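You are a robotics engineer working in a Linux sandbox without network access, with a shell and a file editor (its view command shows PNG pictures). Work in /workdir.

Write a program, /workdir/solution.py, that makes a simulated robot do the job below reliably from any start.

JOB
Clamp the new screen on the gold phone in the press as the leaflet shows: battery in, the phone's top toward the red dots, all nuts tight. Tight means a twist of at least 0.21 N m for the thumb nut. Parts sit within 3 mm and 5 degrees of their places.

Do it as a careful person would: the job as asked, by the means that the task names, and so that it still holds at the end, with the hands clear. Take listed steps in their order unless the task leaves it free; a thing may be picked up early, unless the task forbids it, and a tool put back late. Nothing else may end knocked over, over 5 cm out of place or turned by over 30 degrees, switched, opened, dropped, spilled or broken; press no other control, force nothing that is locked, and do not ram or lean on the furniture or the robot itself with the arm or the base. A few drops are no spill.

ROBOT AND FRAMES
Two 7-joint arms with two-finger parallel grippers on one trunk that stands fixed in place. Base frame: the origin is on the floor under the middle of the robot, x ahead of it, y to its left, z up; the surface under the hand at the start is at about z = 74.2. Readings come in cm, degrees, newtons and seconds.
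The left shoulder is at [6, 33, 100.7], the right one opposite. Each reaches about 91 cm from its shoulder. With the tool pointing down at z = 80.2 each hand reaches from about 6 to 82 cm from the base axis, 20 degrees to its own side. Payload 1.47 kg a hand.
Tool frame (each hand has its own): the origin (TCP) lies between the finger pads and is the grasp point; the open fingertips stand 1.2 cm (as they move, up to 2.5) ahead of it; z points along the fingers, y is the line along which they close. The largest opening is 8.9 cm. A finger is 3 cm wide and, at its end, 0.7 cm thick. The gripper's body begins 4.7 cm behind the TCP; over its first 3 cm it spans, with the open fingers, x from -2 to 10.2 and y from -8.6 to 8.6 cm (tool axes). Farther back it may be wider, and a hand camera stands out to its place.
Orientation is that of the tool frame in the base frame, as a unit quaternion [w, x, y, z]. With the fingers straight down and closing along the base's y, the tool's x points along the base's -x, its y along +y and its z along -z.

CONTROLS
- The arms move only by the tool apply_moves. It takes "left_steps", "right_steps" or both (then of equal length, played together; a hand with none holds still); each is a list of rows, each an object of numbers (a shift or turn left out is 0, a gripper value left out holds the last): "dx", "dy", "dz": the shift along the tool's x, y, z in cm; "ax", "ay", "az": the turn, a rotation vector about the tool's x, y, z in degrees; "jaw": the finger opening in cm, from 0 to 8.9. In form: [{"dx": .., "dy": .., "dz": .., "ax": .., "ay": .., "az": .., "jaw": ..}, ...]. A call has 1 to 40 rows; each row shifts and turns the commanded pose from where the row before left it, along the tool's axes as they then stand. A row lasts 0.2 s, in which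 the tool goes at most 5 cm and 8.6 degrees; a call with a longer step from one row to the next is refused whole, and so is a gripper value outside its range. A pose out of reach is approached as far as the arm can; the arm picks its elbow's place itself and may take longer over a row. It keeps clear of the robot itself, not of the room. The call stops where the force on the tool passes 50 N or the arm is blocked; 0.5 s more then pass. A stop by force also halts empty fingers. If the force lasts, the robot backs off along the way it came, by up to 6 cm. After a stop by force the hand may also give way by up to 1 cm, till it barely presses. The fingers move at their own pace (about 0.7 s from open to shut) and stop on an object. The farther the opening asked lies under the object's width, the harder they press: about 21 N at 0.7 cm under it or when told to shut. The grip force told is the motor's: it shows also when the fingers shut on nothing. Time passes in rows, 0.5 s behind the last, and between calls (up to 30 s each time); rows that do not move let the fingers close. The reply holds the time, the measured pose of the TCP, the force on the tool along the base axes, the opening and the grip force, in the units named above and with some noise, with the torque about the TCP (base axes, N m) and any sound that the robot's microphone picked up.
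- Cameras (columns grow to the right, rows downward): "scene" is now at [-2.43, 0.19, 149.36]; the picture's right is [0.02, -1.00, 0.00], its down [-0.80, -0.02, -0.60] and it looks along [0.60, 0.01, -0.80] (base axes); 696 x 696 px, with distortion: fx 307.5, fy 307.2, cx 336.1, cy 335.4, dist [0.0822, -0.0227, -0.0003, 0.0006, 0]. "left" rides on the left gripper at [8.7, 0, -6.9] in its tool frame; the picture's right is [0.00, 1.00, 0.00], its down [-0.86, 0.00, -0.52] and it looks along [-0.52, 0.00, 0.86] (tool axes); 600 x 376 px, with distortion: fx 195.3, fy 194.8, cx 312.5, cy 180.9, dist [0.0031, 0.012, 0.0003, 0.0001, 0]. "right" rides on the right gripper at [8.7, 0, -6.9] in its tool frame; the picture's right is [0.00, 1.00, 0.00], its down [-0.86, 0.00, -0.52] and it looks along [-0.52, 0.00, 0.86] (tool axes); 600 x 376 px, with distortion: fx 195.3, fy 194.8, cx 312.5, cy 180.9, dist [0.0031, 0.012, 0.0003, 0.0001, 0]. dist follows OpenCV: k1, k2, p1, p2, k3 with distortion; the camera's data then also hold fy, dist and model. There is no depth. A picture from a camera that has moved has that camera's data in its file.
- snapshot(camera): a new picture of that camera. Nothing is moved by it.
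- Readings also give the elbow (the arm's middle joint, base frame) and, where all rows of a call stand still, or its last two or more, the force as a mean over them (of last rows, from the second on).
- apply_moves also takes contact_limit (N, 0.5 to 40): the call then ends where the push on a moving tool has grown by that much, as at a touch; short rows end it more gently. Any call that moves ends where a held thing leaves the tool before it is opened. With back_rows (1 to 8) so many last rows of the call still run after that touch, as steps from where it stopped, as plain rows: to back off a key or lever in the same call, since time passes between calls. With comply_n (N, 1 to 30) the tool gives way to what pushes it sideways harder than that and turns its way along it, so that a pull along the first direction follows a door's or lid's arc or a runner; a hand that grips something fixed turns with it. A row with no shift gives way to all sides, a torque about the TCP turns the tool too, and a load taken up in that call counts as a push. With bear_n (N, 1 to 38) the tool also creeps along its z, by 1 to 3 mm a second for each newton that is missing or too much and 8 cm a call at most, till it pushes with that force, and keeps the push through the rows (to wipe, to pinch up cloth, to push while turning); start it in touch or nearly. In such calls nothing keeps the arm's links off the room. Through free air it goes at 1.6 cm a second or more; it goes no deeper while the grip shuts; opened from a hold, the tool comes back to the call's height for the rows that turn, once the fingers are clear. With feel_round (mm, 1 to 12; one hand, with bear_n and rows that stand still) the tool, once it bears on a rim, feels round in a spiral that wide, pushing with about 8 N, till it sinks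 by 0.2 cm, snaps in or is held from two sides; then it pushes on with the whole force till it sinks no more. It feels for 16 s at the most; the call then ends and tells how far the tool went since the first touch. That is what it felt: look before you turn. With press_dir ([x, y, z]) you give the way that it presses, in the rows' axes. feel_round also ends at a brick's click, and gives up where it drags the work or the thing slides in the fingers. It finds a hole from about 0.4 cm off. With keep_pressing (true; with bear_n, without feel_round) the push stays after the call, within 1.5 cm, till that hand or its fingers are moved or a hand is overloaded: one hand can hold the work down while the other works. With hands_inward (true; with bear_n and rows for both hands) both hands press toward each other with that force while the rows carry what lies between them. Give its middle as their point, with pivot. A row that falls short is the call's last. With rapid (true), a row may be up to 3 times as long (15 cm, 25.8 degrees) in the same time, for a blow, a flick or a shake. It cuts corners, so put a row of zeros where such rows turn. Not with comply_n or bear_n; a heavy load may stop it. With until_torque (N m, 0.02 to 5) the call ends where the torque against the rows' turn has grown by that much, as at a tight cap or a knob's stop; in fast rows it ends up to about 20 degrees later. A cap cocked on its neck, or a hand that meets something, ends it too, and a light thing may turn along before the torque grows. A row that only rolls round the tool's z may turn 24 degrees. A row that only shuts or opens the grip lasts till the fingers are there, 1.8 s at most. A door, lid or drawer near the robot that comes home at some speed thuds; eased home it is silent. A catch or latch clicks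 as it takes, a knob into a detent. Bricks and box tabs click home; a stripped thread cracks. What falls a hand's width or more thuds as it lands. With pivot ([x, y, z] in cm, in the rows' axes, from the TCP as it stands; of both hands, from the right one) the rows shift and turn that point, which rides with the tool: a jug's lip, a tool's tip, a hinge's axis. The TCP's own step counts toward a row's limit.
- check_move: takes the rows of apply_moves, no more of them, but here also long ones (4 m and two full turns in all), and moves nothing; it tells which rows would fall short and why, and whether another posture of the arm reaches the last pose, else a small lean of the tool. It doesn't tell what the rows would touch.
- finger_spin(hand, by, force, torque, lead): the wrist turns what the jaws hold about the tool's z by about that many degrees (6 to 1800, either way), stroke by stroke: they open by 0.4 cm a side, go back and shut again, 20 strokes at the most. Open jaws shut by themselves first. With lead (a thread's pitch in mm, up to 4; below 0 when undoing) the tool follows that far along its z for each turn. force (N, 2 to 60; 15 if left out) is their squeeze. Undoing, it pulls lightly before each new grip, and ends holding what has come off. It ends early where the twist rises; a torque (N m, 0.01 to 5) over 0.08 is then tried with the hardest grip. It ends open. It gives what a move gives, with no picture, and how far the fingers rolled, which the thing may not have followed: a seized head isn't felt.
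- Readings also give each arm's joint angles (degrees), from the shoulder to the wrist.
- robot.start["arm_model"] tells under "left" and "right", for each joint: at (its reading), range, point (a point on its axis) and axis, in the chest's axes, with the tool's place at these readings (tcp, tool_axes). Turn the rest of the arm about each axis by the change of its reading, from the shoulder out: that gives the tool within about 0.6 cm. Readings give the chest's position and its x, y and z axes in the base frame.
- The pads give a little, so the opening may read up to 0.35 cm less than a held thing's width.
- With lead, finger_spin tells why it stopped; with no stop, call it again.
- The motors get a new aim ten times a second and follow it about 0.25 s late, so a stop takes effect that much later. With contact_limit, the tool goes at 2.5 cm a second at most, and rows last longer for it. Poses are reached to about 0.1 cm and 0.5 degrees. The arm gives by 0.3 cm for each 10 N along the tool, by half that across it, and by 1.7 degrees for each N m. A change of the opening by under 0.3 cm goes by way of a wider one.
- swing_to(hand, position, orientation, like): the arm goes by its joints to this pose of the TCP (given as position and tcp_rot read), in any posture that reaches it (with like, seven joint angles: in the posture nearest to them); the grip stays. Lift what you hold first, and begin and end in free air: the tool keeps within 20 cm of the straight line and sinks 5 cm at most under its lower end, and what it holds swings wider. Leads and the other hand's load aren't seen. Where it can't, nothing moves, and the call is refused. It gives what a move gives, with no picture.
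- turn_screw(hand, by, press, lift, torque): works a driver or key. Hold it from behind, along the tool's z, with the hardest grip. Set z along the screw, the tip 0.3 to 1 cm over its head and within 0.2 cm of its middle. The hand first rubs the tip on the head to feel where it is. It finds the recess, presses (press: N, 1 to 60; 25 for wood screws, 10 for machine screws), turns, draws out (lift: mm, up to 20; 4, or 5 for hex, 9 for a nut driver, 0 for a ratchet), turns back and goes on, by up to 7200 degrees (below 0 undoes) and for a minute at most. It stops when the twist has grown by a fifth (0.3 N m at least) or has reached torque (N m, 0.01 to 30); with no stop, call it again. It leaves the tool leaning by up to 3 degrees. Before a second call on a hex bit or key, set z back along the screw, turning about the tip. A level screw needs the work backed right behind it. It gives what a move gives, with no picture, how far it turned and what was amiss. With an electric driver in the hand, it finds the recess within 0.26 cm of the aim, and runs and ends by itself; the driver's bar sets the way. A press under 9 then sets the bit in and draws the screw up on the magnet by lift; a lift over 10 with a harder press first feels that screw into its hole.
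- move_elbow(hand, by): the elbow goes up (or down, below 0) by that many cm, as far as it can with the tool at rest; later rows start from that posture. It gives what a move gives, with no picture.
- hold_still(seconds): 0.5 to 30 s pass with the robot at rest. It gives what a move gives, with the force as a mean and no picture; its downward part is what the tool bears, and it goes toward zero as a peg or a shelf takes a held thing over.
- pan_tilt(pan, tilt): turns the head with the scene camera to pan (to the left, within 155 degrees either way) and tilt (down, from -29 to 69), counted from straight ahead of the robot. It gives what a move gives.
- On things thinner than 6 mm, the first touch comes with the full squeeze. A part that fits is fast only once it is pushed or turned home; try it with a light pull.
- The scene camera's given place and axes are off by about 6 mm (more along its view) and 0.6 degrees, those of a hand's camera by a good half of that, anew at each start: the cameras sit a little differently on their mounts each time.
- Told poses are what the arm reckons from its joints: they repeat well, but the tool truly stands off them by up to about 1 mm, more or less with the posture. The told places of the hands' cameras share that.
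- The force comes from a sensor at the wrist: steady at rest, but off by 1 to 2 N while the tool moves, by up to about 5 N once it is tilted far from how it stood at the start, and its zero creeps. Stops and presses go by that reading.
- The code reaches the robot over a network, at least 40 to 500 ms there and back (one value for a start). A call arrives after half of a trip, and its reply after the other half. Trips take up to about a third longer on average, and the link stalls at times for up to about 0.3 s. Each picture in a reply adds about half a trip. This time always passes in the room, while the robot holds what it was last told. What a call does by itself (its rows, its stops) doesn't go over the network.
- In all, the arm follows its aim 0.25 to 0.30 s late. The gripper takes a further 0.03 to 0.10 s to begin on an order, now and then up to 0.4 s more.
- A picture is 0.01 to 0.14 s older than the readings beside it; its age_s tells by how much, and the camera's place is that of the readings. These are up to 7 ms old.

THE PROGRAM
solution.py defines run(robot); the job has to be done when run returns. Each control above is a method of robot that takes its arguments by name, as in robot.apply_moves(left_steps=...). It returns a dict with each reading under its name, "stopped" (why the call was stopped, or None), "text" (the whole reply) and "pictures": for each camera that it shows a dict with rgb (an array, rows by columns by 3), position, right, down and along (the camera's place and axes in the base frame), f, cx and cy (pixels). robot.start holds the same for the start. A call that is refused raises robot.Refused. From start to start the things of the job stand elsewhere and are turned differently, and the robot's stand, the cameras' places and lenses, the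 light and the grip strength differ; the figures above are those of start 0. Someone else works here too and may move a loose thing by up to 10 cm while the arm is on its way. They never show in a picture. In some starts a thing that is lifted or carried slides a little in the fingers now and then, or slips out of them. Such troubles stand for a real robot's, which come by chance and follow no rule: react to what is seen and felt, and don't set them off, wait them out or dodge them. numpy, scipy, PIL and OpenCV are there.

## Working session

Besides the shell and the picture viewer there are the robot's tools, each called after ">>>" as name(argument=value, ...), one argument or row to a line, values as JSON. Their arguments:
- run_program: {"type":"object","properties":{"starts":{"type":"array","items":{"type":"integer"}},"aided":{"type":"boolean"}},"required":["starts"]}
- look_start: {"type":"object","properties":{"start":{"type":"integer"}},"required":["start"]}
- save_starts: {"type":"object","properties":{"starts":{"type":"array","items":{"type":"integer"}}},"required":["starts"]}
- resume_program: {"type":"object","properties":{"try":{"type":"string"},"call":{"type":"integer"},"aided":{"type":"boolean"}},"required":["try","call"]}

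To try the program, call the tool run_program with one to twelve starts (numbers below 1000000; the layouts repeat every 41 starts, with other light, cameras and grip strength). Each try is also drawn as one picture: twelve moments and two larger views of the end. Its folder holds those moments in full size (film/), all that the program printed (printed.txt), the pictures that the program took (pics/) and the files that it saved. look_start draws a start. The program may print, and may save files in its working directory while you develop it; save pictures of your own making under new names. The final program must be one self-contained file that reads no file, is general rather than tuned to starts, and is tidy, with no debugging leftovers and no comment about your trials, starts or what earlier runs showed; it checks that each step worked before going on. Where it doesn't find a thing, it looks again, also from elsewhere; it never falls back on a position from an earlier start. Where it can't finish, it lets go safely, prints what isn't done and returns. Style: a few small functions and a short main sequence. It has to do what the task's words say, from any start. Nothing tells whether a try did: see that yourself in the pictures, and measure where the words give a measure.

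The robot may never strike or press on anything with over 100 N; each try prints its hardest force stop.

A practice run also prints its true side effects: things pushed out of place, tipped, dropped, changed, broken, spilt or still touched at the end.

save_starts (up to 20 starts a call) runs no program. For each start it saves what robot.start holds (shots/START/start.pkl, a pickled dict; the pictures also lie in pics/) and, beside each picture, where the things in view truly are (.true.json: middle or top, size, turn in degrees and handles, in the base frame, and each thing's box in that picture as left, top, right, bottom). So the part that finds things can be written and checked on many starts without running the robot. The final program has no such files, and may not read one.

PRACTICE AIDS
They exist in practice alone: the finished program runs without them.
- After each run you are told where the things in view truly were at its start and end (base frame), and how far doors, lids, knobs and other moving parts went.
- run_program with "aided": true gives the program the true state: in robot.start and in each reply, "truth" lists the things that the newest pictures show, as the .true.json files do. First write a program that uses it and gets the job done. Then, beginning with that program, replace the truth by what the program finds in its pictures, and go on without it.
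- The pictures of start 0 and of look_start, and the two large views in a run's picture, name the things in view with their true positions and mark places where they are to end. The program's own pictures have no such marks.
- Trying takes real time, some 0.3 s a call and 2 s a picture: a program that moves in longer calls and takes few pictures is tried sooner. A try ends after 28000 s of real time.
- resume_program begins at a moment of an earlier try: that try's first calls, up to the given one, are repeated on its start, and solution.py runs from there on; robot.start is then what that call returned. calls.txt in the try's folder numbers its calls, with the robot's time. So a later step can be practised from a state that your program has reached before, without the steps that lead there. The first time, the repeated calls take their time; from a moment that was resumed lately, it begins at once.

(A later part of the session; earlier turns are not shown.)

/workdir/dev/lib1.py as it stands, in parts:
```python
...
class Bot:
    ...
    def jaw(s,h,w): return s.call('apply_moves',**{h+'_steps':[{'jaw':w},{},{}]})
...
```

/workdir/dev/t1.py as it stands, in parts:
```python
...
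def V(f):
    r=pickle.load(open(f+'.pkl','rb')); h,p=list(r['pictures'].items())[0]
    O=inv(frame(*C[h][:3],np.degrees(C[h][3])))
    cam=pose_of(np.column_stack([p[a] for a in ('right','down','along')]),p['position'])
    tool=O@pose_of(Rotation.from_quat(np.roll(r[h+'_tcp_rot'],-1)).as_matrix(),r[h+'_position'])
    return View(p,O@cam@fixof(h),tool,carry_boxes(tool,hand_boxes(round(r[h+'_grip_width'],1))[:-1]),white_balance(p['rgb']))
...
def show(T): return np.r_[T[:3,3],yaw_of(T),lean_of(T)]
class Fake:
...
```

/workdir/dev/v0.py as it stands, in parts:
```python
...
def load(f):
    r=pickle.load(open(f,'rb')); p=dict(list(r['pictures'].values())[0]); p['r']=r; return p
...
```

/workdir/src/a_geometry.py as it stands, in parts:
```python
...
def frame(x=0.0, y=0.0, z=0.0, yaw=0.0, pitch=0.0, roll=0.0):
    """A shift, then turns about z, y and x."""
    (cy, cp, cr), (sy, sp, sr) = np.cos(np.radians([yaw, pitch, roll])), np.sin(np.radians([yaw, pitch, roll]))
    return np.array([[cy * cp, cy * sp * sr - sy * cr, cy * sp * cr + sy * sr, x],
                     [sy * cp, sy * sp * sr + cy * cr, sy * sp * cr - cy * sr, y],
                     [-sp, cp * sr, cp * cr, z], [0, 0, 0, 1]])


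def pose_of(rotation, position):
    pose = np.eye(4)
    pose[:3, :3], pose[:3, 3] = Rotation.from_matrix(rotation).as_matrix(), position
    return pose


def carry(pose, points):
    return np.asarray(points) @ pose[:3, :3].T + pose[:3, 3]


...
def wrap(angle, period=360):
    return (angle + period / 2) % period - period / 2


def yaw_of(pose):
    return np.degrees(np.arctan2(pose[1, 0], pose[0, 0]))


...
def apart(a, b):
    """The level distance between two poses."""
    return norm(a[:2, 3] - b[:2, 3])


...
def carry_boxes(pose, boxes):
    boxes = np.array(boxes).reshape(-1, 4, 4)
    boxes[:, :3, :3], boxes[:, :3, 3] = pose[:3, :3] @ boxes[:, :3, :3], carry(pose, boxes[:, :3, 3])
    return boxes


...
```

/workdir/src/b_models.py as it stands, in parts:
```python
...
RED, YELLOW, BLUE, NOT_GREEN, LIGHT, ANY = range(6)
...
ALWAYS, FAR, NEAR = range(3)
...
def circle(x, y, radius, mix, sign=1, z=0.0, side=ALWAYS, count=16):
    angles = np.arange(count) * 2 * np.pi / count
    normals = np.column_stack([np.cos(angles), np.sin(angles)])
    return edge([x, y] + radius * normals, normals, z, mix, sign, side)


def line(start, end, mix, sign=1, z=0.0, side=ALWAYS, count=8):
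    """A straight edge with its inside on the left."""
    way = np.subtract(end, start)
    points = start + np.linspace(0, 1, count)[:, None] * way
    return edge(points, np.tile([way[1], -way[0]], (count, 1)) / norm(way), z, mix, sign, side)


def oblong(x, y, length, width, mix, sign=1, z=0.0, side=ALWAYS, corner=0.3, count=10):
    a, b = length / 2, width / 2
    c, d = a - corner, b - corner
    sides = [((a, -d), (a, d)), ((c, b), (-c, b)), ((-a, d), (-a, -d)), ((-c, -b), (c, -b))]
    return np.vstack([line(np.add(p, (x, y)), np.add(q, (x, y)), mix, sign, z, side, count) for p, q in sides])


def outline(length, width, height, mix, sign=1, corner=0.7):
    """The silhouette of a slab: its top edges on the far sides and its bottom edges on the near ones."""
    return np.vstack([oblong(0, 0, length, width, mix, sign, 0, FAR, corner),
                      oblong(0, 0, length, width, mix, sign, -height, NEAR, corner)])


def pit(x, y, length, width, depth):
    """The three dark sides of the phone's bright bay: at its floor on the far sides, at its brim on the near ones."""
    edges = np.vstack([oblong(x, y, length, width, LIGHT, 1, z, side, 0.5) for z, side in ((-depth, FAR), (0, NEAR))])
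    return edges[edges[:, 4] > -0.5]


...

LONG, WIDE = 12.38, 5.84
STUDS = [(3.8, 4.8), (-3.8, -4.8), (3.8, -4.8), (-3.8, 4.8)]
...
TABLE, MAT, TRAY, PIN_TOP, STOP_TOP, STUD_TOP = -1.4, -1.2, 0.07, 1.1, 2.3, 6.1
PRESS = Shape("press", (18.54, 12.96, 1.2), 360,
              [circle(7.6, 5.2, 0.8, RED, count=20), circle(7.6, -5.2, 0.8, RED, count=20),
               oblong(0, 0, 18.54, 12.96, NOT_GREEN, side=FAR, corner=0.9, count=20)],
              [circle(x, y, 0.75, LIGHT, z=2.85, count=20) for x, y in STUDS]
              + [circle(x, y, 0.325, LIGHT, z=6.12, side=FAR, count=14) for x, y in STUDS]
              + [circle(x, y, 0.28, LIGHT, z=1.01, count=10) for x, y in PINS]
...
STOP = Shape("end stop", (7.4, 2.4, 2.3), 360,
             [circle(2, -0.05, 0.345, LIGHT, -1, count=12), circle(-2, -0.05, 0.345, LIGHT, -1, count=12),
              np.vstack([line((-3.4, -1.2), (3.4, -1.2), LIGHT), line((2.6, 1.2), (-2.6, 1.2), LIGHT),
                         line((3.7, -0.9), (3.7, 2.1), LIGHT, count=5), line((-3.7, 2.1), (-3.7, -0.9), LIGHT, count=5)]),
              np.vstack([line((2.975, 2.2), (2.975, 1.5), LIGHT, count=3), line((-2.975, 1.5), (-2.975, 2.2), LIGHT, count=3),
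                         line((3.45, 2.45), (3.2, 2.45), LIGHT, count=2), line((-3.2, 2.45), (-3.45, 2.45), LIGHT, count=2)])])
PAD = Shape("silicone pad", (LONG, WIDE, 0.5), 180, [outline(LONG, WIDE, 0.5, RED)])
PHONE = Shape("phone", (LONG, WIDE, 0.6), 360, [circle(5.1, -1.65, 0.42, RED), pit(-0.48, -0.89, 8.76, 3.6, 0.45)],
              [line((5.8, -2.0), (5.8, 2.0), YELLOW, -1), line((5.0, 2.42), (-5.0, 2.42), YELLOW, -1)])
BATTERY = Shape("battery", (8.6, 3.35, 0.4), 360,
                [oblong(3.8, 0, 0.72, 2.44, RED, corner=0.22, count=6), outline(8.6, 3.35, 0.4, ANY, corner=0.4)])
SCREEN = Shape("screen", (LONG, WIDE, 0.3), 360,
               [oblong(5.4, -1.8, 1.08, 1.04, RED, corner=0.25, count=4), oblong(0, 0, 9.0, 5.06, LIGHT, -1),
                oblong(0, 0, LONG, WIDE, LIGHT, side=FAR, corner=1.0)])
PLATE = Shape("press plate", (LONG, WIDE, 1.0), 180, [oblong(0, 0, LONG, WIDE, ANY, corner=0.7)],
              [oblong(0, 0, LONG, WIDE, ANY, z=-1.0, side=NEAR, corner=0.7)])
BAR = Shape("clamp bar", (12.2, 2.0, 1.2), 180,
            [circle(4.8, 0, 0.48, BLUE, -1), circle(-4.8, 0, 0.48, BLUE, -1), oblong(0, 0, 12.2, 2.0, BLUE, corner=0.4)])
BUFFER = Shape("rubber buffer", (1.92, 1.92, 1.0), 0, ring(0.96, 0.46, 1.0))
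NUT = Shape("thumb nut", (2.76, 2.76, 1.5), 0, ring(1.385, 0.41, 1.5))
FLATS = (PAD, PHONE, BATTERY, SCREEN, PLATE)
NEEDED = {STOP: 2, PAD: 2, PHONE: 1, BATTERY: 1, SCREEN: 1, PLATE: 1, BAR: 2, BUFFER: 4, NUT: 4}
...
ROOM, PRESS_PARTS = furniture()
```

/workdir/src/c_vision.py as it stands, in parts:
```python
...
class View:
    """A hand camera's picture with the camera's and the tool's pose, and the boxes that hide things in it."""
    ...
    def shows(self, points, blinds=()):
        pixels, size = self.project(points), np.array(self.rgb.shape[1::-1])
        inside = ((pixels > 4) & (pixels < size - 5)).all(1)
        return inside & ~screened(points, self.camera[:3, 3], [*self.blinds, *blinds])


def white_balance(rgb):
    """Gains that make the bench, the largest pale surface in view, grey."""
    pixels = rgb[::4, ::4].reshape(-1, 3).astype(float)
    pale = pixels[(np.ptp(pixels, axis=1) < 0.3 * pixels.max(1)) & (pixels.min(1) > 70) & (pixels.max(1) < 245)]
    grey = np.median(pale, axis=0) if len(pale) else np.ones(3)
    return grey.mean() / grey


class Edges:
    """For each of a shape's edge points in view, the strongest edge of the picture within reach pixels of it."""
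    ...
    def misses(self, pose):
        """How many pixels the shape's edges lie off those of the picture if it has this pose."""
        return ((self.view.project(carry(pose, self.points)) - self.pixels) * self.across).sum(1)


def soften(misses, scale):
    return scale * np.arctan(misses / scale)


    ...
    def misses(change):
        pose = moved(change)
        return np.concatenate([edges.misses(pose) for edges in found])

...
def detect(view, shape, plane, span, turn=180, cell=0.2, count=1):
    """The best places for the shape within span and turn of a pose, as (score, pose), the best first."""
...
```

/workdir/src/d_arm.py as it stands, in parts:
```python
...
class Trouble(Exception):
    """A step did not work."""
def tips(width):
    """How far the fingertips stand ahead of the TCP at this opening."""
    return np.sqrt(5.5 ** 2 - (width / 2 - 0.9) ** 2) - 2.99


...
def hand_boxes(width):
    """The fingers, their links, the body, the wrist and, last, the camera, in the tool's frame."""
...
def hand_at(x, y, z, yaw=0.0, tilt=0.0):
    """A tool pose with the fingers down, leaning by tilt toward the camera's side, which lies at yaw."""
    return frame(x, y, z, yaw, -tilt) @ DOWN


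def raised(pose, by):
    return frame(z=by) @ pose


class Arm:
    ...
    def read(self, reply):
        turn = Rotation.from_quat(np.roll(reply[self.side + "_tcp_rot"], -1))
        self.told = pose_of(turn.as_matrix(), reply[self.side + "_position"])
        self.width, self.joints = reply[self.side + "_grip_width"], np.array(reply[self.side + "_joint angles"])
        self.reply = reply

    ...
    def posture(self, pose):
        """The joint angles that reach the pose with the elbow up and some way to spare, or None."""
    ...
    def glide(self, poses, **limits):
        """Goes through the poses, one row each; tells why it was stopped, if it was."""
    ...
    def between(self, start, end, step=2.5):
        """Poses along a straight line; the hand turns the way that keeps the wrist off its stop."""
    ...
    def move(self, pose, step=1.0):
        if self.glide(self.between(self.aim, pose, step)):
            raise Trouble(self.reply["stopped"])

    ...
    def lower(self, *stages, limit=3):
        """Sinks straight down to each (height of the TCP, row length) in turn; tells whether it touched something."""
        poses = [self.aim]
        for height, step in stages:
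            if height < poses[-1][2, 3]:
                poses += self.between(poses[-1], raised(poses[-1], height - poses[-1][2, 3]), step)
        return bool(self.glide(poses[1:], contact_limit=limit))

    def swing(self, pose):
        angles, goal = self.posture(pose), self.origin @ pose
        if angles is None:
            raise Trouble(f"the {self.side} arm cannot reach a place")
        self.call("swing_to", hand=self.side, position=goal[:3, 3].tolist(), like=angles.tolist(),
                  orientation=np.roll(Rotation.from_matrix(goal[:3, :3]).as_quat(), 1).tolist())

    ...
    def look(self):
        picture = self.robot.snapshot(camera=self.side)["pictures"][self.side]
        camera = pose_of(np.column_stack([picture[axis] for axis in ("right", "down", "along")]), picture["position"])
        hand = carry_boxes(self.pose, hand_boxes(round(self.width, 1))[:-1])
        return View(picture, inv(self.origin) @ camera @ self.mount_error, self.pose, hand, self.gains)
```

View /workdir/ov.png

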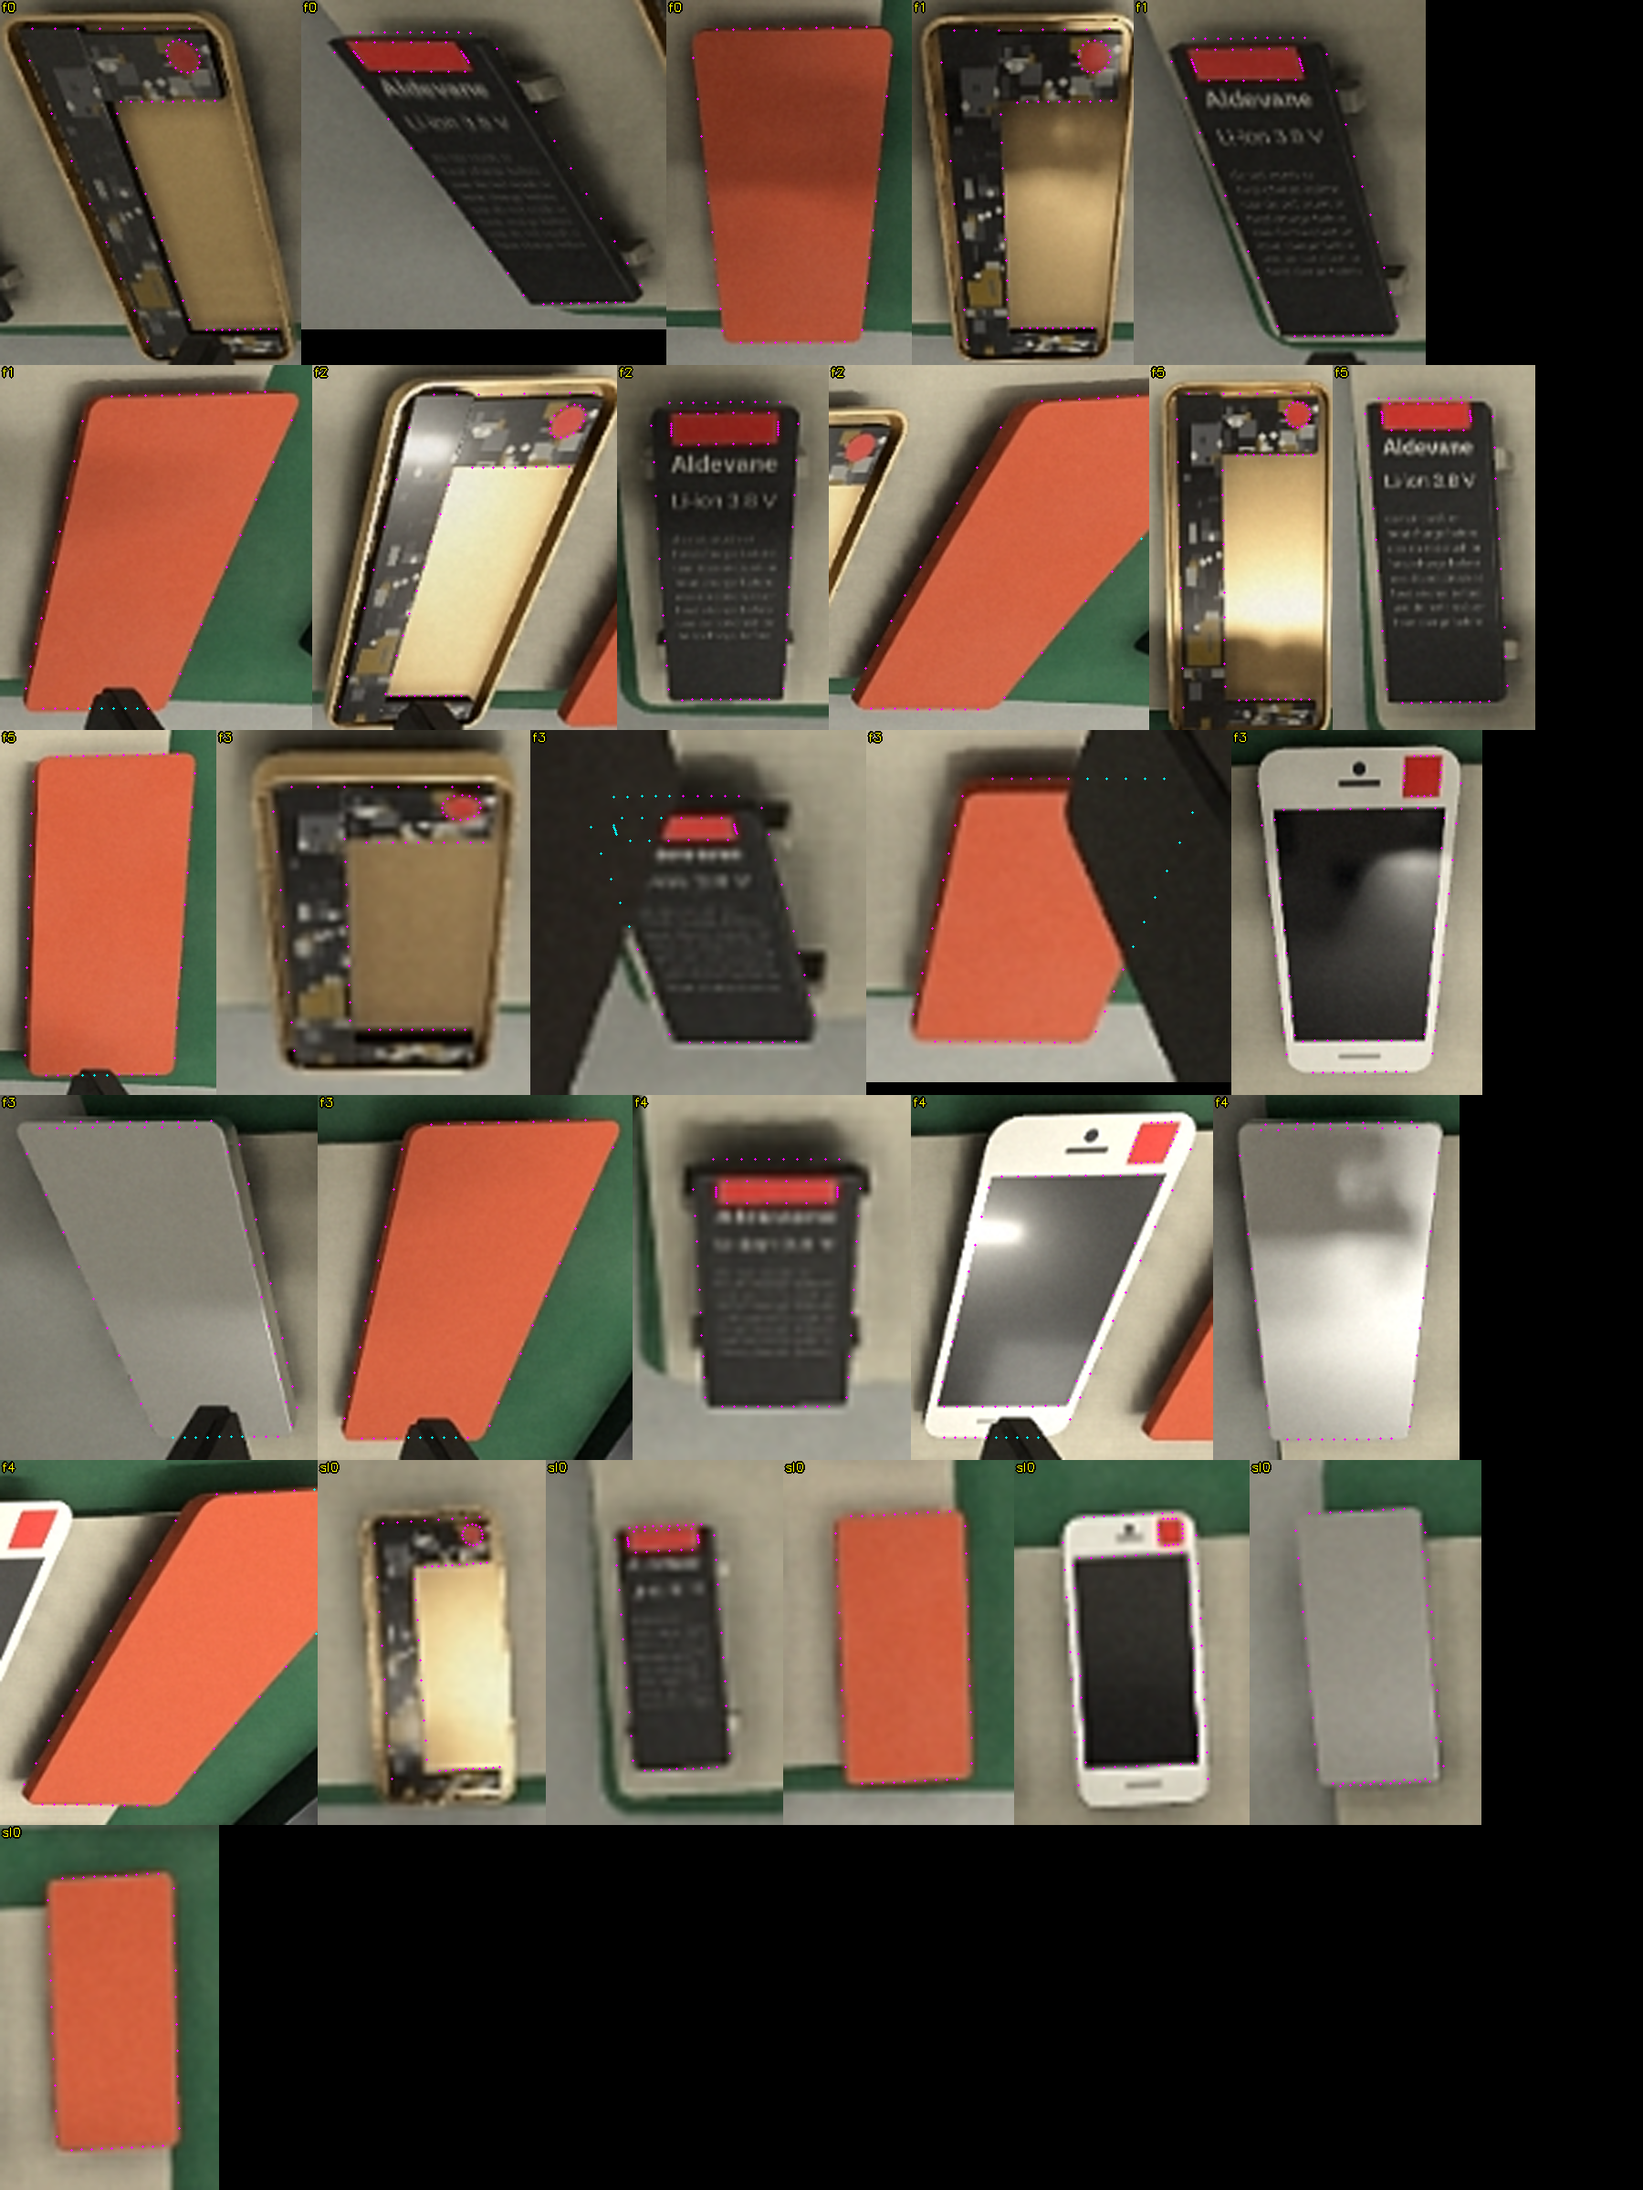

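```bash
cd /workdir && cat > dev/refine.py <<'E'
def segments(sh):
    """groups of edge rows: straight ones by normal/offset, circles by run"""
    e=sh.edges; keys=[]; i=0; G=[]
    while i<len(e):
        j=i+1
        straight = j<len(e) and abs(e[j,3:5]-e[i,3:5]).max()<1e-6
        if straight:
            while j<len(e) and abs(e[j,2:]-e[i,2:]).max()<1e-6 and abs((e[j,:2]-e[i,:2])@e[i,3:5])<1e-6: j+=1
            G.append(('line',i,j))
        else:
            while j<len(e) and abs(e[j,3:5]-[1,0]).max()>1e-6: j+=1
            G.append(('circ',i,j))
        i=j
    return G
def refine(sh,groups,freez=False,spread=(.5,.5,.3,2,.02,.02),prior=3):
    """groups: list of (views,pose,blinds)"""
    G=segments(sh); base=sh.edges.copy(); spread=np.array(spread)
    def build(x):
        e=base.copy(); x=x.reshape(-1,4)
        for (k,i,j),(a,b,c,d) in zip(G,x):
            e[i:j,:2]+=a*e[i:j,3:5]
            if k=='circ': e[i:j,:2]+=(b,c)
            if freez: e[i:j,2]+=d
        return e
    x=np.zeros(len(G)*4+6*len(groups)); n=len(G)*4
    for reach in (4,3,2,2,1.5):
        sh.edges=build(x[:n]); F=[]
        for gi,(views,T,bl) in enumerate(groups):
            for v in views:
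                E=Edges(v,sh,T@frame(*x[n+6*gi:n+6*gi+6]*spread),reach,bl)
                idx=[np.argmin(abs(sh.edges[:,:3]-p).sum(1)) for p in E.points]
                F.append((gi,E,np.array(idx,int)))
        def res(x):
            e=build(x[:n]); out=[]
            for gi,E,idx in F:
                E.points=e[idx,:3]; out.append(soften(E.misses(groups[gi][1]@frame(*x[n+6*gi:n+6*gi+6]*spread)),reach/2))
            return np.concatenate(out+[x[:n]*prior,x[n:]*.6])
        x=least_squares(res,x,max_nfev=8).x
    r=res(x)[:-len(x)]; idx=np.concatenate([i for _,_,i in F])
    print(sh.name,'median',np.median(abs(r)).round(3),len(r))
    for gi,(views,T,bl) in enumerate(groups[:4]): print('   pose',show(T@frame(*x[n+6*gi:n+6*gi+6]*spread)))
    for (k,i,j),(a,b,c,d) in zip(G,x[:n].reshape(-1,4)):
        m=(idx>=i)&(idx<j); e=base[i]
        if not m.any(): continue
        tag=f"mix{int(e[5])} side{int(e[7])} z {e[2]:.2f}{d:+.2f} n={m.sum()} res {np.median(abs(r[m])):.2f}"
        if k=='line': o=e[:2]@e[3:5]; print(f"   line n{e[3:5]} {o:.3f} -> {o+a:.3f}",tag)
        else:
            c0=base[i:j,:2].mean(0); rad=norm(e[:2]-c0); print(f"   circ {c0[0]:.2f},{c0[1]:.2f} r{rad:.3f} -> {c0[0]+b:.3f},{c0[1]+c:.3f} r{rad+a:.3f}",tag)
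    sh.edges=base
E
cat > dev/t2.py <<'E'
exec(open('dev/t1.py').read()); exec(open('dev/refine.py').read())
B='runs/006_start0/'
print([(a['name'],a['size']) for a in json.load(open('shots/0/pics/000_scene.true.json'))['things']])
Vs=[V(B+n) for n in ('f0','f1','f2','f5','f3','f4','f6','f7','sl0')]
for sh,xy in ((PHONE,(-5.7,24.24)),(BATTERY,(-6.0,33.28)),(PAD,(-5.35,15.25)),(SCREEN,(10.28,24.94)),(PLATE,(9.9,33.9)),(PAD,(10.6,15.8))):
    g=frame(*xy,TRAY+sh.height,2.3)
    vs=[v for v in Vs if v.shows(carry(g,sh.edges[:,:3])).mean()>.6]
    refine(sh,[(vs,g,())],freez=True)
E
python dev/t2.py
```

```text
[('end stop', [7.4, 3.7, 2.3]), ('end stop', [7.4, 3.7, 2.3]), ('silicone pad', [5.8, 12.4, 0.5]), ('silicone pad', [5.8, 12.4, 0.5]), ('open phone', [5.8, 12.4, 0.6]), ('flat battery pack', [3.4, 8.6, 0.4]), ('new screen', [5.8, 12.4, 0.3]), ('press plate', [5.8, 12.4, 1.0]), ('clamp bar', [12.2, 2.0, 1.2]), ('clamp bar', [12.2, 2.0, 1.2]), ('rubber buffer', [1.9, 1.9, 1.0]), ('rubber buffer', [1.9, 1.9, 1.0]), ('rubber buffer', [1.9, 1.9, 1.0]), ('rubber buffer', [1.9, 1.9, 1.0]), ('thumb nut', [2.8, 2.8, 1.5]), ('thumb nut', [2.8, 2.8, 1.5])]
phone median 0.184 486
   pose [-5.69 24.27  0.63  2.29  0.  ]
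   circ 5.10,-1.65 r0.420 -> 5.084,-1.688 r0.399 mix0 side0 z 0.00+0.06 n=128 res 0.17
   line n[ 1. -0.] 3.900 -> 3.915 mix4 side1 z -0.45+0.00 n=20 res 0.15
   line n[0. 1.] 0.910 -> 0.901 mix4 side1 z -0.45+0.03 n=56 res 0.12
   line n[-1. -0.] 4.860 -> 4.872 mix4 side1 z -0.45+0.11 n=90 res 0.12
   line n[ 1. -0.] 3.900 -> 3.899 mix4 side2 z 0.00-0.04 n=53 res 0.25
   line n[0. 1.] 0.910 -> 0.933 mix4 side2 z 0.00+0.07 n=27 res 0.14
   line n[ 1. -0.] 5.800 -> 5.816 mix1 side0 z 0.00-0.23 n=48 res 0.31
   line n[0. 1.] 2.420 -> 2.449 mix1 side0 z 0.00-0.02 n=64 res 0.46
battery median 0.139 542
   pose [-6.03 33.25  0.57  2.38  0.  ]
   line n[ 1. -0.] 4.160 -> 4.236 mix0 side0 z 0.00-0.05 n=51 res 0.21
   line n[0. 1.] 1.220 -> 1.239 mix0 side0 z 0.00-0.08 n=48 res 0.12
   line n[-1. -0.] -3.440 -> -3.503 mix0 side0 z 0.00-0.03 n=52 res 0.15
   line n[ 0. -1.] 1.220 -> 1.184 mix0 side0 z 0.00-0.11 n=54 res 0.11
   line n[ 1. -0.] 4.300 -> 4.243 mix5 side1 z 0.00-0.04 n=20 res 0.18
   line n[0. 1.] 1.675 -> 1.716 mix5 side1 z 0.00-0.14 n=83 res 0.09
   line n[-1. -0.] 4.300 -> 4.286 mix5 side1 z 0.00-0.11 n=90 res 0.09
   line n[ 0. -1.] 1.675 -> 1.645 mix5 side1 z 0.00+0.02 n=28 res 0.14
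   line n[ 1. -0.] 4.300 -> 4.199 mix5 side2 z -0.40+0.27 n=59 res 0.18
   line n[ 0. -1.] 1.675 -> 1.806 mix5 side2 z -0.40+0.31 n=57 res 0.32
silicone pad median 0.124 287
   pose [-5.31 15.22  0.62  2.31  0.  ]
   line n[ 1. -0.] 6.190 -> 6.209 mix0 side1 z 0.00-0.08 n=30 res 0.05
   line n[0. 1.] 2.920 -> 2.924 mix0 side1 z 0.00+0.00 n=10 res 0.05
   line n[-1. -0.] 6.190 -> 6.191 mix0 side1 z 0.00-0.04 n=72 res 0.06
   line n[ 0. -1.] 2.920 -> 2.860 mix0 side1 z 0.00-0.06 n=70 res 0.15
   line n[ 1. -0.] 6.190 -> 6.178 mix0 side2 z -0.50+0.31 n=39 res 0.30
   line n[0. 1.] 2.920 -> 2.850 mix0 side2 z -0.50-0.10 n=66 res 0.30
screen median 0.102 383
   pose [10.3  24.96  0.41  2.26  0.  ]
   line n[ 1. -0.] 5.940 -> 5.929 mix0 side0 z 0.00+0.01 n=16 res 0.07
   line n[0. 1.] -1.280 -> -1.268 mix0 side0 z 0.00+0.03 n=16 res 0.13
   line n[-1. -0.] -4.860 -> -4.813 mix0 side0 z 0.00+0.00 n=19 res 0.10
   line n[ 0. -1.] 2.320 -> 2.316 mix0 side0 z 0.00+0.02 n=16 res 0.16
   line n[ 1. -0.] 4.500 -> 4.504 mix4 side0 z 0.00-0.00 n=49 res 0.12
   line n[0. 1.] 2.530 -> 2.533 mix4 side0 z 0.00+0.02 n=50 res 0.15
   line n[-1. -0.] 4.500 -> 4.515 mix4 side0 z 0.00-0.03 n=50 res 0.05
   line n[ 0. -1.] 2.530 -> 2.548 mix4 side0 z 0.00+0.03 n=50 res 0.08
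   line n[ 1. -0.] 6.190 -> 6.234 mix4 side1 z 0.00-0.03 n=14 res 0.06
   line n[0. 1.] 2.920 -> 2.879 mix4 side1 z 0.00-0.06 n=29 res 0.11
   line n[-1. -0.] 6.190 -> 6.162 mix4 side1 z 0.00-0.00 n=25 res 0.09
   line n[ 0. -1.] 2.920 -> 2.877 mix4 side1 z 0.00+0.04 n=49 res 0.18
press plate median 0.159 194
   pose [ 9.93 34.02  0.96  2.42  0.  ]
   line n[ 1. -0.] 6.190 -> 6.150 mix5 side0 z 0.00+0.12 n=30 res 0.15
   line n[0. 1.] 2.920 -> 2.745 mix5 side0 z 0.00+0.11 n=39 res 0.19
   line n[-1. -0.] 6.190 -> 6.123 mix5 side0 z 0.00+0.09 n=27 res 0.16
   line n[ 0. -1.] 2.920 -> 2.974 mix5 side0 z 0.00+0.07 n=39 res 0.10
   line n[ 1. -0.] 6.190 -> 5.987 mix5 side2 z -1.00+0.03 n=20 res 0.18
   line n[-1. -0.] 6.190 -> 6.008 mix5 side2 z -1.00+0.02 n=10 res 0.03
   line n[ 0. -1.] 2.920 -> 2.673 mix5 side2 z -1.00-0.48 n=29 res 0.43
silicone pad median 0.1 132
   pose [10.67 15.92  0.61  2.4   0.  ]
   line n[ 1. -0.] 6.190 -> 6.212 mix0 side1 z 0.00+0.01 n=10 res 0.08
   line n[-1. -0.] 6.190 -> 6.189 mix0 side1 z 0.00-0.02 n=25 res 0.06
   line n[ 0. -1.] 2.920 -> 2.848 mix0 side1 z 0.00+0.02 n=34 res 0.15
   line n[ 1. -0.] 6.190 -> 6.133 mix0 side2 z -0.50+0.01 n=15 res 0.08
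   line n[0. 1.] 2.920 -> 2.867 mix0 side2 z -0.50+0.00 n=38 res 0.20
   line n[-1. -0.] 6.190 -> 6.144 mix0 side2 z -0.50+0.01 n=10 res 0.05
```

```bash
cd /workdir && python - <<'E'
s=open('src/b_models.py').read()
s=s.replace("LONG, WIDE = 12.38, 5.84","LONG, WIDE = 12.38, 5.78")
s=s.replace("circle(5.1, -1.65, 0.42, RED), pit(-0.48, -0.89, 8.76, 3.6, 0.45)","circle(5.09, -1.68, 0.4, RED), pit(-0.48, -0.89, 8.78, 3.6, 0.42)")
s=s.replace("[line((5.8, -2.0), (5.8, 2.0), YELLOW, -1), line((5.0, 2.42), (-5.0, 2.42), YELLOW, -1)]","[line((5.81, -2.0), (5.81, 2.0), YELLOW, -1, -0.2), line((5.0, 2.44), (-5.0, 2.44), YELLOW, -1)]")
s=s.replace("[oblong(3.8, 0, 0.72, 2.44, RED, corner=0.22, count=6), outline(8.6, 3.35, 0.4, ANY, corner=0.4)]","[oblong(3.89, 0, 0.74, 2.42, RED, corner=0.22, count=6), oblong(0, 0, 8.54, 3.36, ANY, side=FAR)]")
s=s.replace("oblong(5.4, -1.8, 1.08, 1.04, RED, corner=0.25, count=4), oblong(0, 0, 9.0, 5.06, LIGHT, -1)","oblong(5.37, -1.79, 1.11, 1.05, RED, corner=0.25, count=4), oblong(0, 0, 9.02, 5.08, LIGHT, -1)")
open('src/b_models.py','w').write(s)
E
cat > src/e_bench.py <<'E'
# ---------------------------------------------------------------- getting about the bench

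class Thing:
    """A part on the bench; merit tells how surely it was seen."""

    def __init__(self, shape, pose, merit=1.0):
        self.shape, self.pose, self.merit = shape, pose, merit

    @property
    def boxes(self):
        return self.shape.boxes(self.pose)


class Bench:
    """The arms, the parts that lie loose and those that are in the press."""

    def __init__(self, robot):
        self.left, self.right = self.arms = Arm(robot, "left"), Arm(robot, "right")
        self.loose, self.placed = [], []

    def boxes(self, *but):
        things = [thing for thing in self.placed + self.loose if thing not in but]
        return np.array(ROOM + PRESS_PARTS + [b for thing in things for b in thing.boxes])


def home(arm):
    return inv(arm.origin) @ hand_at(38, 31 * arm.sign, 102)


def route(arm, goal, body, obstacles):
    """The lowest way over to the goal on which the body, given in the tool's frame, stays clear."""
    start = arm.aim

    def clearance(pose):
        return gap(carry_boxes(pose, body), obstacles)

    def at_height(pose, height):
        return raised(pose, max(0.0, height - pose[2, 3]))

    needed = min(0.3, clearance(start), clearance(goal)) - 0.1
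    nearer = [frame(-10) @ start, frame(-10) @ goal]
    for height, corners in itertools.product((4, 8, 11, 14, 18, 22, 27), ([], nearer[:1], nearer[1:], nearer)):
        stops = [at_height(pose, height) for pose in (start, *corners, goal)]
        across = [pose for a, b in zip(stops, stops[1:]) for pose in arm.between(a, b)]
        upright = arm.between(start, stops[0]), arm.between(stops[-1], goal)
        least = min(0.8, clearance(stops[0]), clearance(stops[-1])) - 0.05
        if (least > 0.3 and all(clearance(pose) > least and arm.posture(pose) is not None for pose in across)
                and all(clearance(pose) > needed for pose in upright[0] + upright[1])):
            return upright[0] + across + upright[1]
    raise Trouble(f"no free way for the {arm.side} hand")


def travel(bench, arm, goal, thing=None, held=None):
    """Takes the hand, with the thing that it holds at the pose held, to the goal; the other hand makes room."""
    for other in bench.arms:
        if other is not arm and apart(other.pose, home(other)) > 2:
            travel(bench, other, home(other))
    body = hand_boxes(round(arm.width, 1)) + (thing.shape.boxes(held) if thing else [])
    if arm.glide(route(arm, goal, body, bench.boxes(thing))):
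        raise Trouble(arm.reply["stopped"])
    if norm((arm.pose - goal)[:3, 3]) > 0.6:
        raise Trouble(f"the {arm.side} hand fell short")


# ---------------------------------------------------------------- finding the press and the parts

def find_press(bench):
    """Makes the press, as seen from afar, the origin of both arms."""
    for arm in bench.arms:
        arm.swing(home(arm))
        arm.gains = white_balance(arm.look().picture["rgb"])
    for arm, y in itertools.product(bench.arms, (14, 0)):
        arm.swing(hand_at(52, y * arm.sign, 102, 0, 25))
        view = arm.look()
        for _, pose in detect(view, PRESS, frame(60, 5, 75.4), (18, 26), count=3):
            pose, quality = fit([view], PRESS, pose, (1, 1, 0.3, 3, 0.01, 0.01))
            if quality > 0.5:
                bench.left.origin = bench.right.origin = frame(*pose[:3, 3], yaw_of(pose))
                return
        arm.swing(home(arm))
    raise Trouble("the press was not found")


def solve_mount(arm, sightings, press, z_spread):
    """Fits the camera's mount error and the press's pose to the press's edges in several views."""
    cameras = [edges.view.camera for edges in sightings]

    def misses(x):
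        for edges, camera in zip(sightings, cameras):
            edges.view.camera = camera @ frame(*x[:6])
        pixels = np.concatenate([edges.misses(press @ frame(*x[6:])) for edges in sightings])
        return np.r_[soften(pixels, scale), x[8] / z_spread, 0.5 * x]

    x = np.zeros(10)
    for scale in (50, 1):
        x = least_squares(misses, x).x
    if np.median(abs(misses(x))) > 0.5:
        raise Trouble(f"the {arm.side} camera could not be set by the press")
    arm.mount_error, shift = arm.mount_error @ frame(*x[:6]), press @ frame(*x[6:])
    arm.origin = arm.origin @ shift
    for edges in sightings:
        edges.view.camera = inv(shift) @ edges.view.camera


def calibrate(bench, arm):
    """Looks at the press from several sides and touches its plate, so that hand and camera agree on where it is."""
    sightings, bearing = [], arm.bearing(np.eye(4))
    x, y = carry(frame(yaw=bearing), (-5, 0, 0))[:2]
    for z, turn, tilt in ((24, 0, 20), (14, -110, 0), (14, -40, 0), (14, 40, 0), (14, 110, 0)):
        travel(bench, arm, hand_at(x, y, z, bearing + turn, tilt))
        view = arm.look()
        for _, pose in detect(view, PRESS, np.eye(4), (2.5, 2.5), 6, 0.15):
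            pose, quality = fit([view], PRESS, pose, (0.5, 0.5, 0.7, 2, 0.7, 0.7), PRESS_PARTS[2:], reaches=(6, 4, 3, 2))
            if quality > 0.4:
                sightings.append(Edges(view, PRESS, pose, 1.5, PRESS_PARTS[2:]))
    if len(sightings) < 4:
        raise Trouble(f"the {arm.side} camera does not see the press")
    solve_mount(arm, sightings, np.eye(4), 0.1)
    arm.jaw(0)
    travel(bench, arm, hand_at(-7.2, 4.6 * arm.sign, tips(0) + 2))
    if not arm.lower((tips(0) + 0.8, 0.4), (tips(0) - 1, 0.1)):
        raise Trouble("the press's plate was not felt")
    solve_mount(arm, sightings, frame(z=arm.pose[2, 3] - tips(0)), 0.001)
    arm.move(raised(arm.aim, 9), 2.5)
    arm.jaw(OPEN)


def spot(bench, view, shape, level, span):
    """The things of a shape that the view shows at a level, round the place under the camera."""
    eye, things = view.camera[:3, 3], []
    fixed = ROOM + PRESS_PARTS + [b for thing in bench.placed for b in thing.boxes]
    for score, pose in detect(view, shape, frame(eye[0] - 4, eye[1], level + shape.height), span, count=NEEDED[shape] + 4):
        pose, quality = fit([view], shape, pose, (0.5, 0.5, 0.1, 3, 0.01, 0.01), fixed, reaches=(2, 1.5))
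        if quality > 0.55 and gap(shape.boxes(pose), fixed) > -0.5:
            nearness = (30 / norm(pose[:3, 3] - eye)) ** 0.3
            things.append(Thing(shape, pose, score * quality * nearness * (0.5 if shape is PLATE else 1)))
    return things


def take_stock(bench, view, span=(22, 26)):
    """Adds what the view shows to the loose things; of sightings that overlap, the surest counts."""
    missing = {shape: count - sum(thing.shape is shape for thing in bench.placed) for shape, count in NEEDED.items()}
    seen = [thing for shape in NEEDED if missing[shape]
            for thing in spot(bench, view, shape, TRAY if shape in FLATS else (MAT + TABLE) / 2, span)]
    seen, bench.loose = sorted(seen + bench.loose, key=lambda thing: -thing.merit), []
    for thing in seen:
        flat = [thing.shape.boxes(raised(thing.pose, other.pose[2, 3] - thing.pose[2, 3])) for other in bench.loose]
        if missing[thing.shape] and all(gap(a, other.boxes) > -0.29 for a, other in zip(flat, bench.loose)):
            bench.loose.append(thing)
            missing[thing.shape] -= 1


def survey(bench):
    bench.loose = []
    for arm, spots in ((bench.right, ((-22, -12), (-22, -34), (-2, -36), (0, -16))), (bench.left, ((-22, 8), (0, 4), (-4, 24)))):
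        for x, y in spots:
            travel(bench, arm, hand_at(x, y, 22, 0, 25))
            take_stock(bench, arm.look())


E
cat > src/f_plan.py <<'E'
# ---------------------------------------------------------------- choosing a grip

# For each shape: (direction of the tool's x, place on the part, width, depth of the fingertips, cost).
HOLDS = {STOP: [(0, 0, 0, 2.4, 1.5, 0), (90, 0, 0.3, 7.4, 1.5, 1)],
         PAD: [(0, 0, 0, 5.84, 0.42, 0)], PHONE: [(0, 0, 0, 5.84, 0.5, 0)], PLATE: [(0, 0, 0, 5.84, 0.8, 0)],
         SCREEN: [(0, 0, 0, 5.84, 0.35, 0)], BATTERY: [(0, 0, 0, 3.35, 0.3, 0)],
         BAR: [(0, 0, 0, 2.0, 0.95, 0), (0, 1.5, 0, 2.0, 0.95, 1), (0, -1.5, 0, 2.0, 0.95, 1)],
         BUFFER: [(yaw, 0, 0, 1.92, 0.8, 0) for yaw in range(0, 180, 15)],
         NUT: [(yaw, 0, 0, 2.76, 1.15, 0) for yaw in range(0, 180, 15)]}
HOVER = 5.0


class Grip:
    """A way to hold a part: the tool's pose in the part's frame, the part's width, and the opening to come with."""

    def __init__(self, hold, side, tilt, room):
        yaw, x, y, self.width, self.depth, cost = hold
        self.yaw, self.tilt, self.opening = yaw + side, tilt, min(OPEN, self.width + 2 * room)
        toward_corner = np.clip(tilt / 16, -0.9, 0.9)
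        height = (1.5 - abs(toward_corner)) * abs(np.sin(np.radians(tilt))) - self.depth
        self.pose = hand_at(x, y, height, self.yaw, tilt) @ frame(toward_corner, 0, -tips(self.width))
        self.cost = cost + abs(tilt) / 8 + (tilt < 0) + 3 * (0.8 - room)


def grips_for(shape):
    tilts = (0, 8, 16, 24, 32, -10, -20)
    return [Grip(*choice) for choice in itertools.product(HOLDS[shape], (0, 180), tilts, (0.8, 0.35))]


def awkwardness(arm, tool):
    """How far the wrist is turned from its middle, as a cost."""
    return (wrap(yaw_of(tool) - arm.bearing(tool) / 2) / 110) ** 2


def workable(arm, tool, width, obstacles, rise=HOVER):
    """Whether the hand, opened this wide, can come straight down to the tool pose."""
    poses = [raised(tool, height) for height in (0, rise / 2, rise)]
    return (arm.posture(poses[0]) is not None and arm.posture(poses[2]) is not None
            and all(gap(carry_boxes(pose, hand_boxes(width)), obstacles) > 0.12 for pose in poses))


def ways_to_take(bench, thing, pose, grips):
    """The arms and grips that can take the thing at this pose, the best first."""
    obstacles = bench.boxes(thing)
    ways = sorted(itertools.product(bench.arms, grips), key=lambda way: way[1].cost + awkwardness(
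        way[0], pose @ way[1].pose) + 0.3 * (way[0] is not (bench.left if pose[1, 3] > -4 else bench.right)))
    return (way for way in ways if workable(way[0], pose @ way[1].pose, way[1].opening, obstacles))


def best_turn(bench, arm, thing, grip, place, period):
    """The place, turned by the multiple of period that suits the hand best; None if none suits it."""
    obstacles = bench.boxes(thing, *(other for other in bench.placed if other.shape in FLATS))
    turned = sorted((place @ frame(yaw=yaw) for yaw in range(0, 360, period or 15)),
                    key=lambda pose: awkwardness(arm, pose @ grip.pose))
    return next((pose for pose in turned if workable(arm, pose @ grip.pose, grip.width + 0.8, obstacles)), None)


def direct_way(bench, thing, pose, seat):
    """The arm, grip and seat's pose with which the thing goes from this pose to its seat, or None."""
    grips = [grip for grip in grips_for(thing.shape) if abs(grip.tilt) <= (0 if thing.shape is NUT else 16)]
    for arm, grip in itertools.islice(ways_to_take(bench, thing, pose, grips), 40):
        goal = best_turn(bench, arm, thing, grip, seat, thing.shape.period)
        if goal is not None:
            return arm, grip, goal
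    return None


def free_spots(bench, thing):
    """Places on the bench where the thing can be put down to be gripped anew, the roomiest first."""
    obstacles, reach = bench.boxes(thing), thing.shape.size[0] / 2 + 1
    spots = [frame(x, y, TABLE + thing.shape.height) for x in (-20, -24) for y in range(-16, 17, 4)]
    spots += [frame(x, y, MAT + thing.shape.height) for x in (-4, 0, 4, 8) for y in (-15, -19, -23)]
    room = [gap([box((-reach, reach), (-reach, reach), (-1, 1), spot)], obstacles) for spot in spots]
    ranks = sorted(range(len(spots)), key=lambda i: apart(spots[i], frame(-8, -8)) / 20 - room[i])
    return [spots[i] for i in ranks if room[i] > 0.5]


def plan(bench, thing, seat):
    """An arm, a grip, a goal and whether that is the seat; if not, it is a spot from which the seat can be reached."""
    way = direct_way(bench, thing, thing.pose, seat)
    if way:
        return *way, True
    for arm, grip in itertools.islice(ways_to_take(bench, thing, thing.pose, grips_for(thing.shape)), 6):
        for spot, yaw in itertools.product(free_spots(bench, thing)[:6], (0, 45, -45, 90, -90)):
            goal = spot @ frame(yaw=arm.bearing(spot) + yaw - grip.yaw)
            if workable(arm, goal @ grip.pose, grip.opening, bench.boxes(thing)) and direct_way(bench, thing, goal, seat):
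                return arm, grip, goal, False
    raise Trouble(f"no grip reaches the {thing.shape.name}")


E
cat > dev/t3.py <<'E'
exec(open('dev/t1.py').read())
NAMES={'end stop':STOP,'silicone pad':PAD,'open phone':PHONE,'flat battery pack':BATTERY,'new screen':SCREEN,'press plate':PLATE,'clamp bar':BAR,'rubber buffer':BUFFER,'thumb nut':NUT}
for i in range(20):
    r=Fake(i); p=r.start['pictures']['scene']
    cam=pose_of(np.column_stack([p[a] for a in ('right','down','along')]),p['position'])
    v=View(p,cam,None,[],white_balance(p['rgb']))
    d=detect(v,PRESS,frame(60,5,75.4),(12,18),20,.3)
    print(i,round(d[0][0],2),show(d[0][1]))
E
python dev/t3.py
```

```text
0 0.74 [57.6  5.  75.4 -2.   0. ]
1 0.55 [58.5 -0.4 75.4  1.   0. ]
2 0.51 [62.1  0.5 75.4  1.   0. ]
3 0.61 [60.3 -4.6 75.4  1.   0. ]
4 0.62 [59.1  5.3 75.4 -2.   0. ]
5 0.52 [62.7 -0.1 75.4  1.   0. ]
6 0.8 [59.4 15.8 75.4 -2.   0. ]
7 0.46 [58.8 -0.4 75.4  1.   0. ]
8 0.36 [63.   4.7 75.4 -2.   0. ]
9 0.65 [58.8  3.2 75.4 -2.   0. ]
10 0.75 [60.  10.1 75.4 -2.   0. ]
11 0.68 [58.8  2.9 75.4 -2.   0. ]
12 0.8 [57.6  9.2 75.4 -2.   0. ]
13 0.51 [57.6 -0.1 75.4  1.   0. ]
14 0.69 [57.3  4.7 75.4 -2.   0. ]
15 0.67 [61.5  9.8 75.4 -2.   0. ]
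16 0.39 [62.7  4.7 75.4 -2.   0. ]
17 0.65 [59.1  5.3 75.4 -2.   0. ]
18 0.71 [58.5  5.3 75.4 -2.   0. ]
19 0.7 [58.2  3.2 75.4 -2.   0. ]
```

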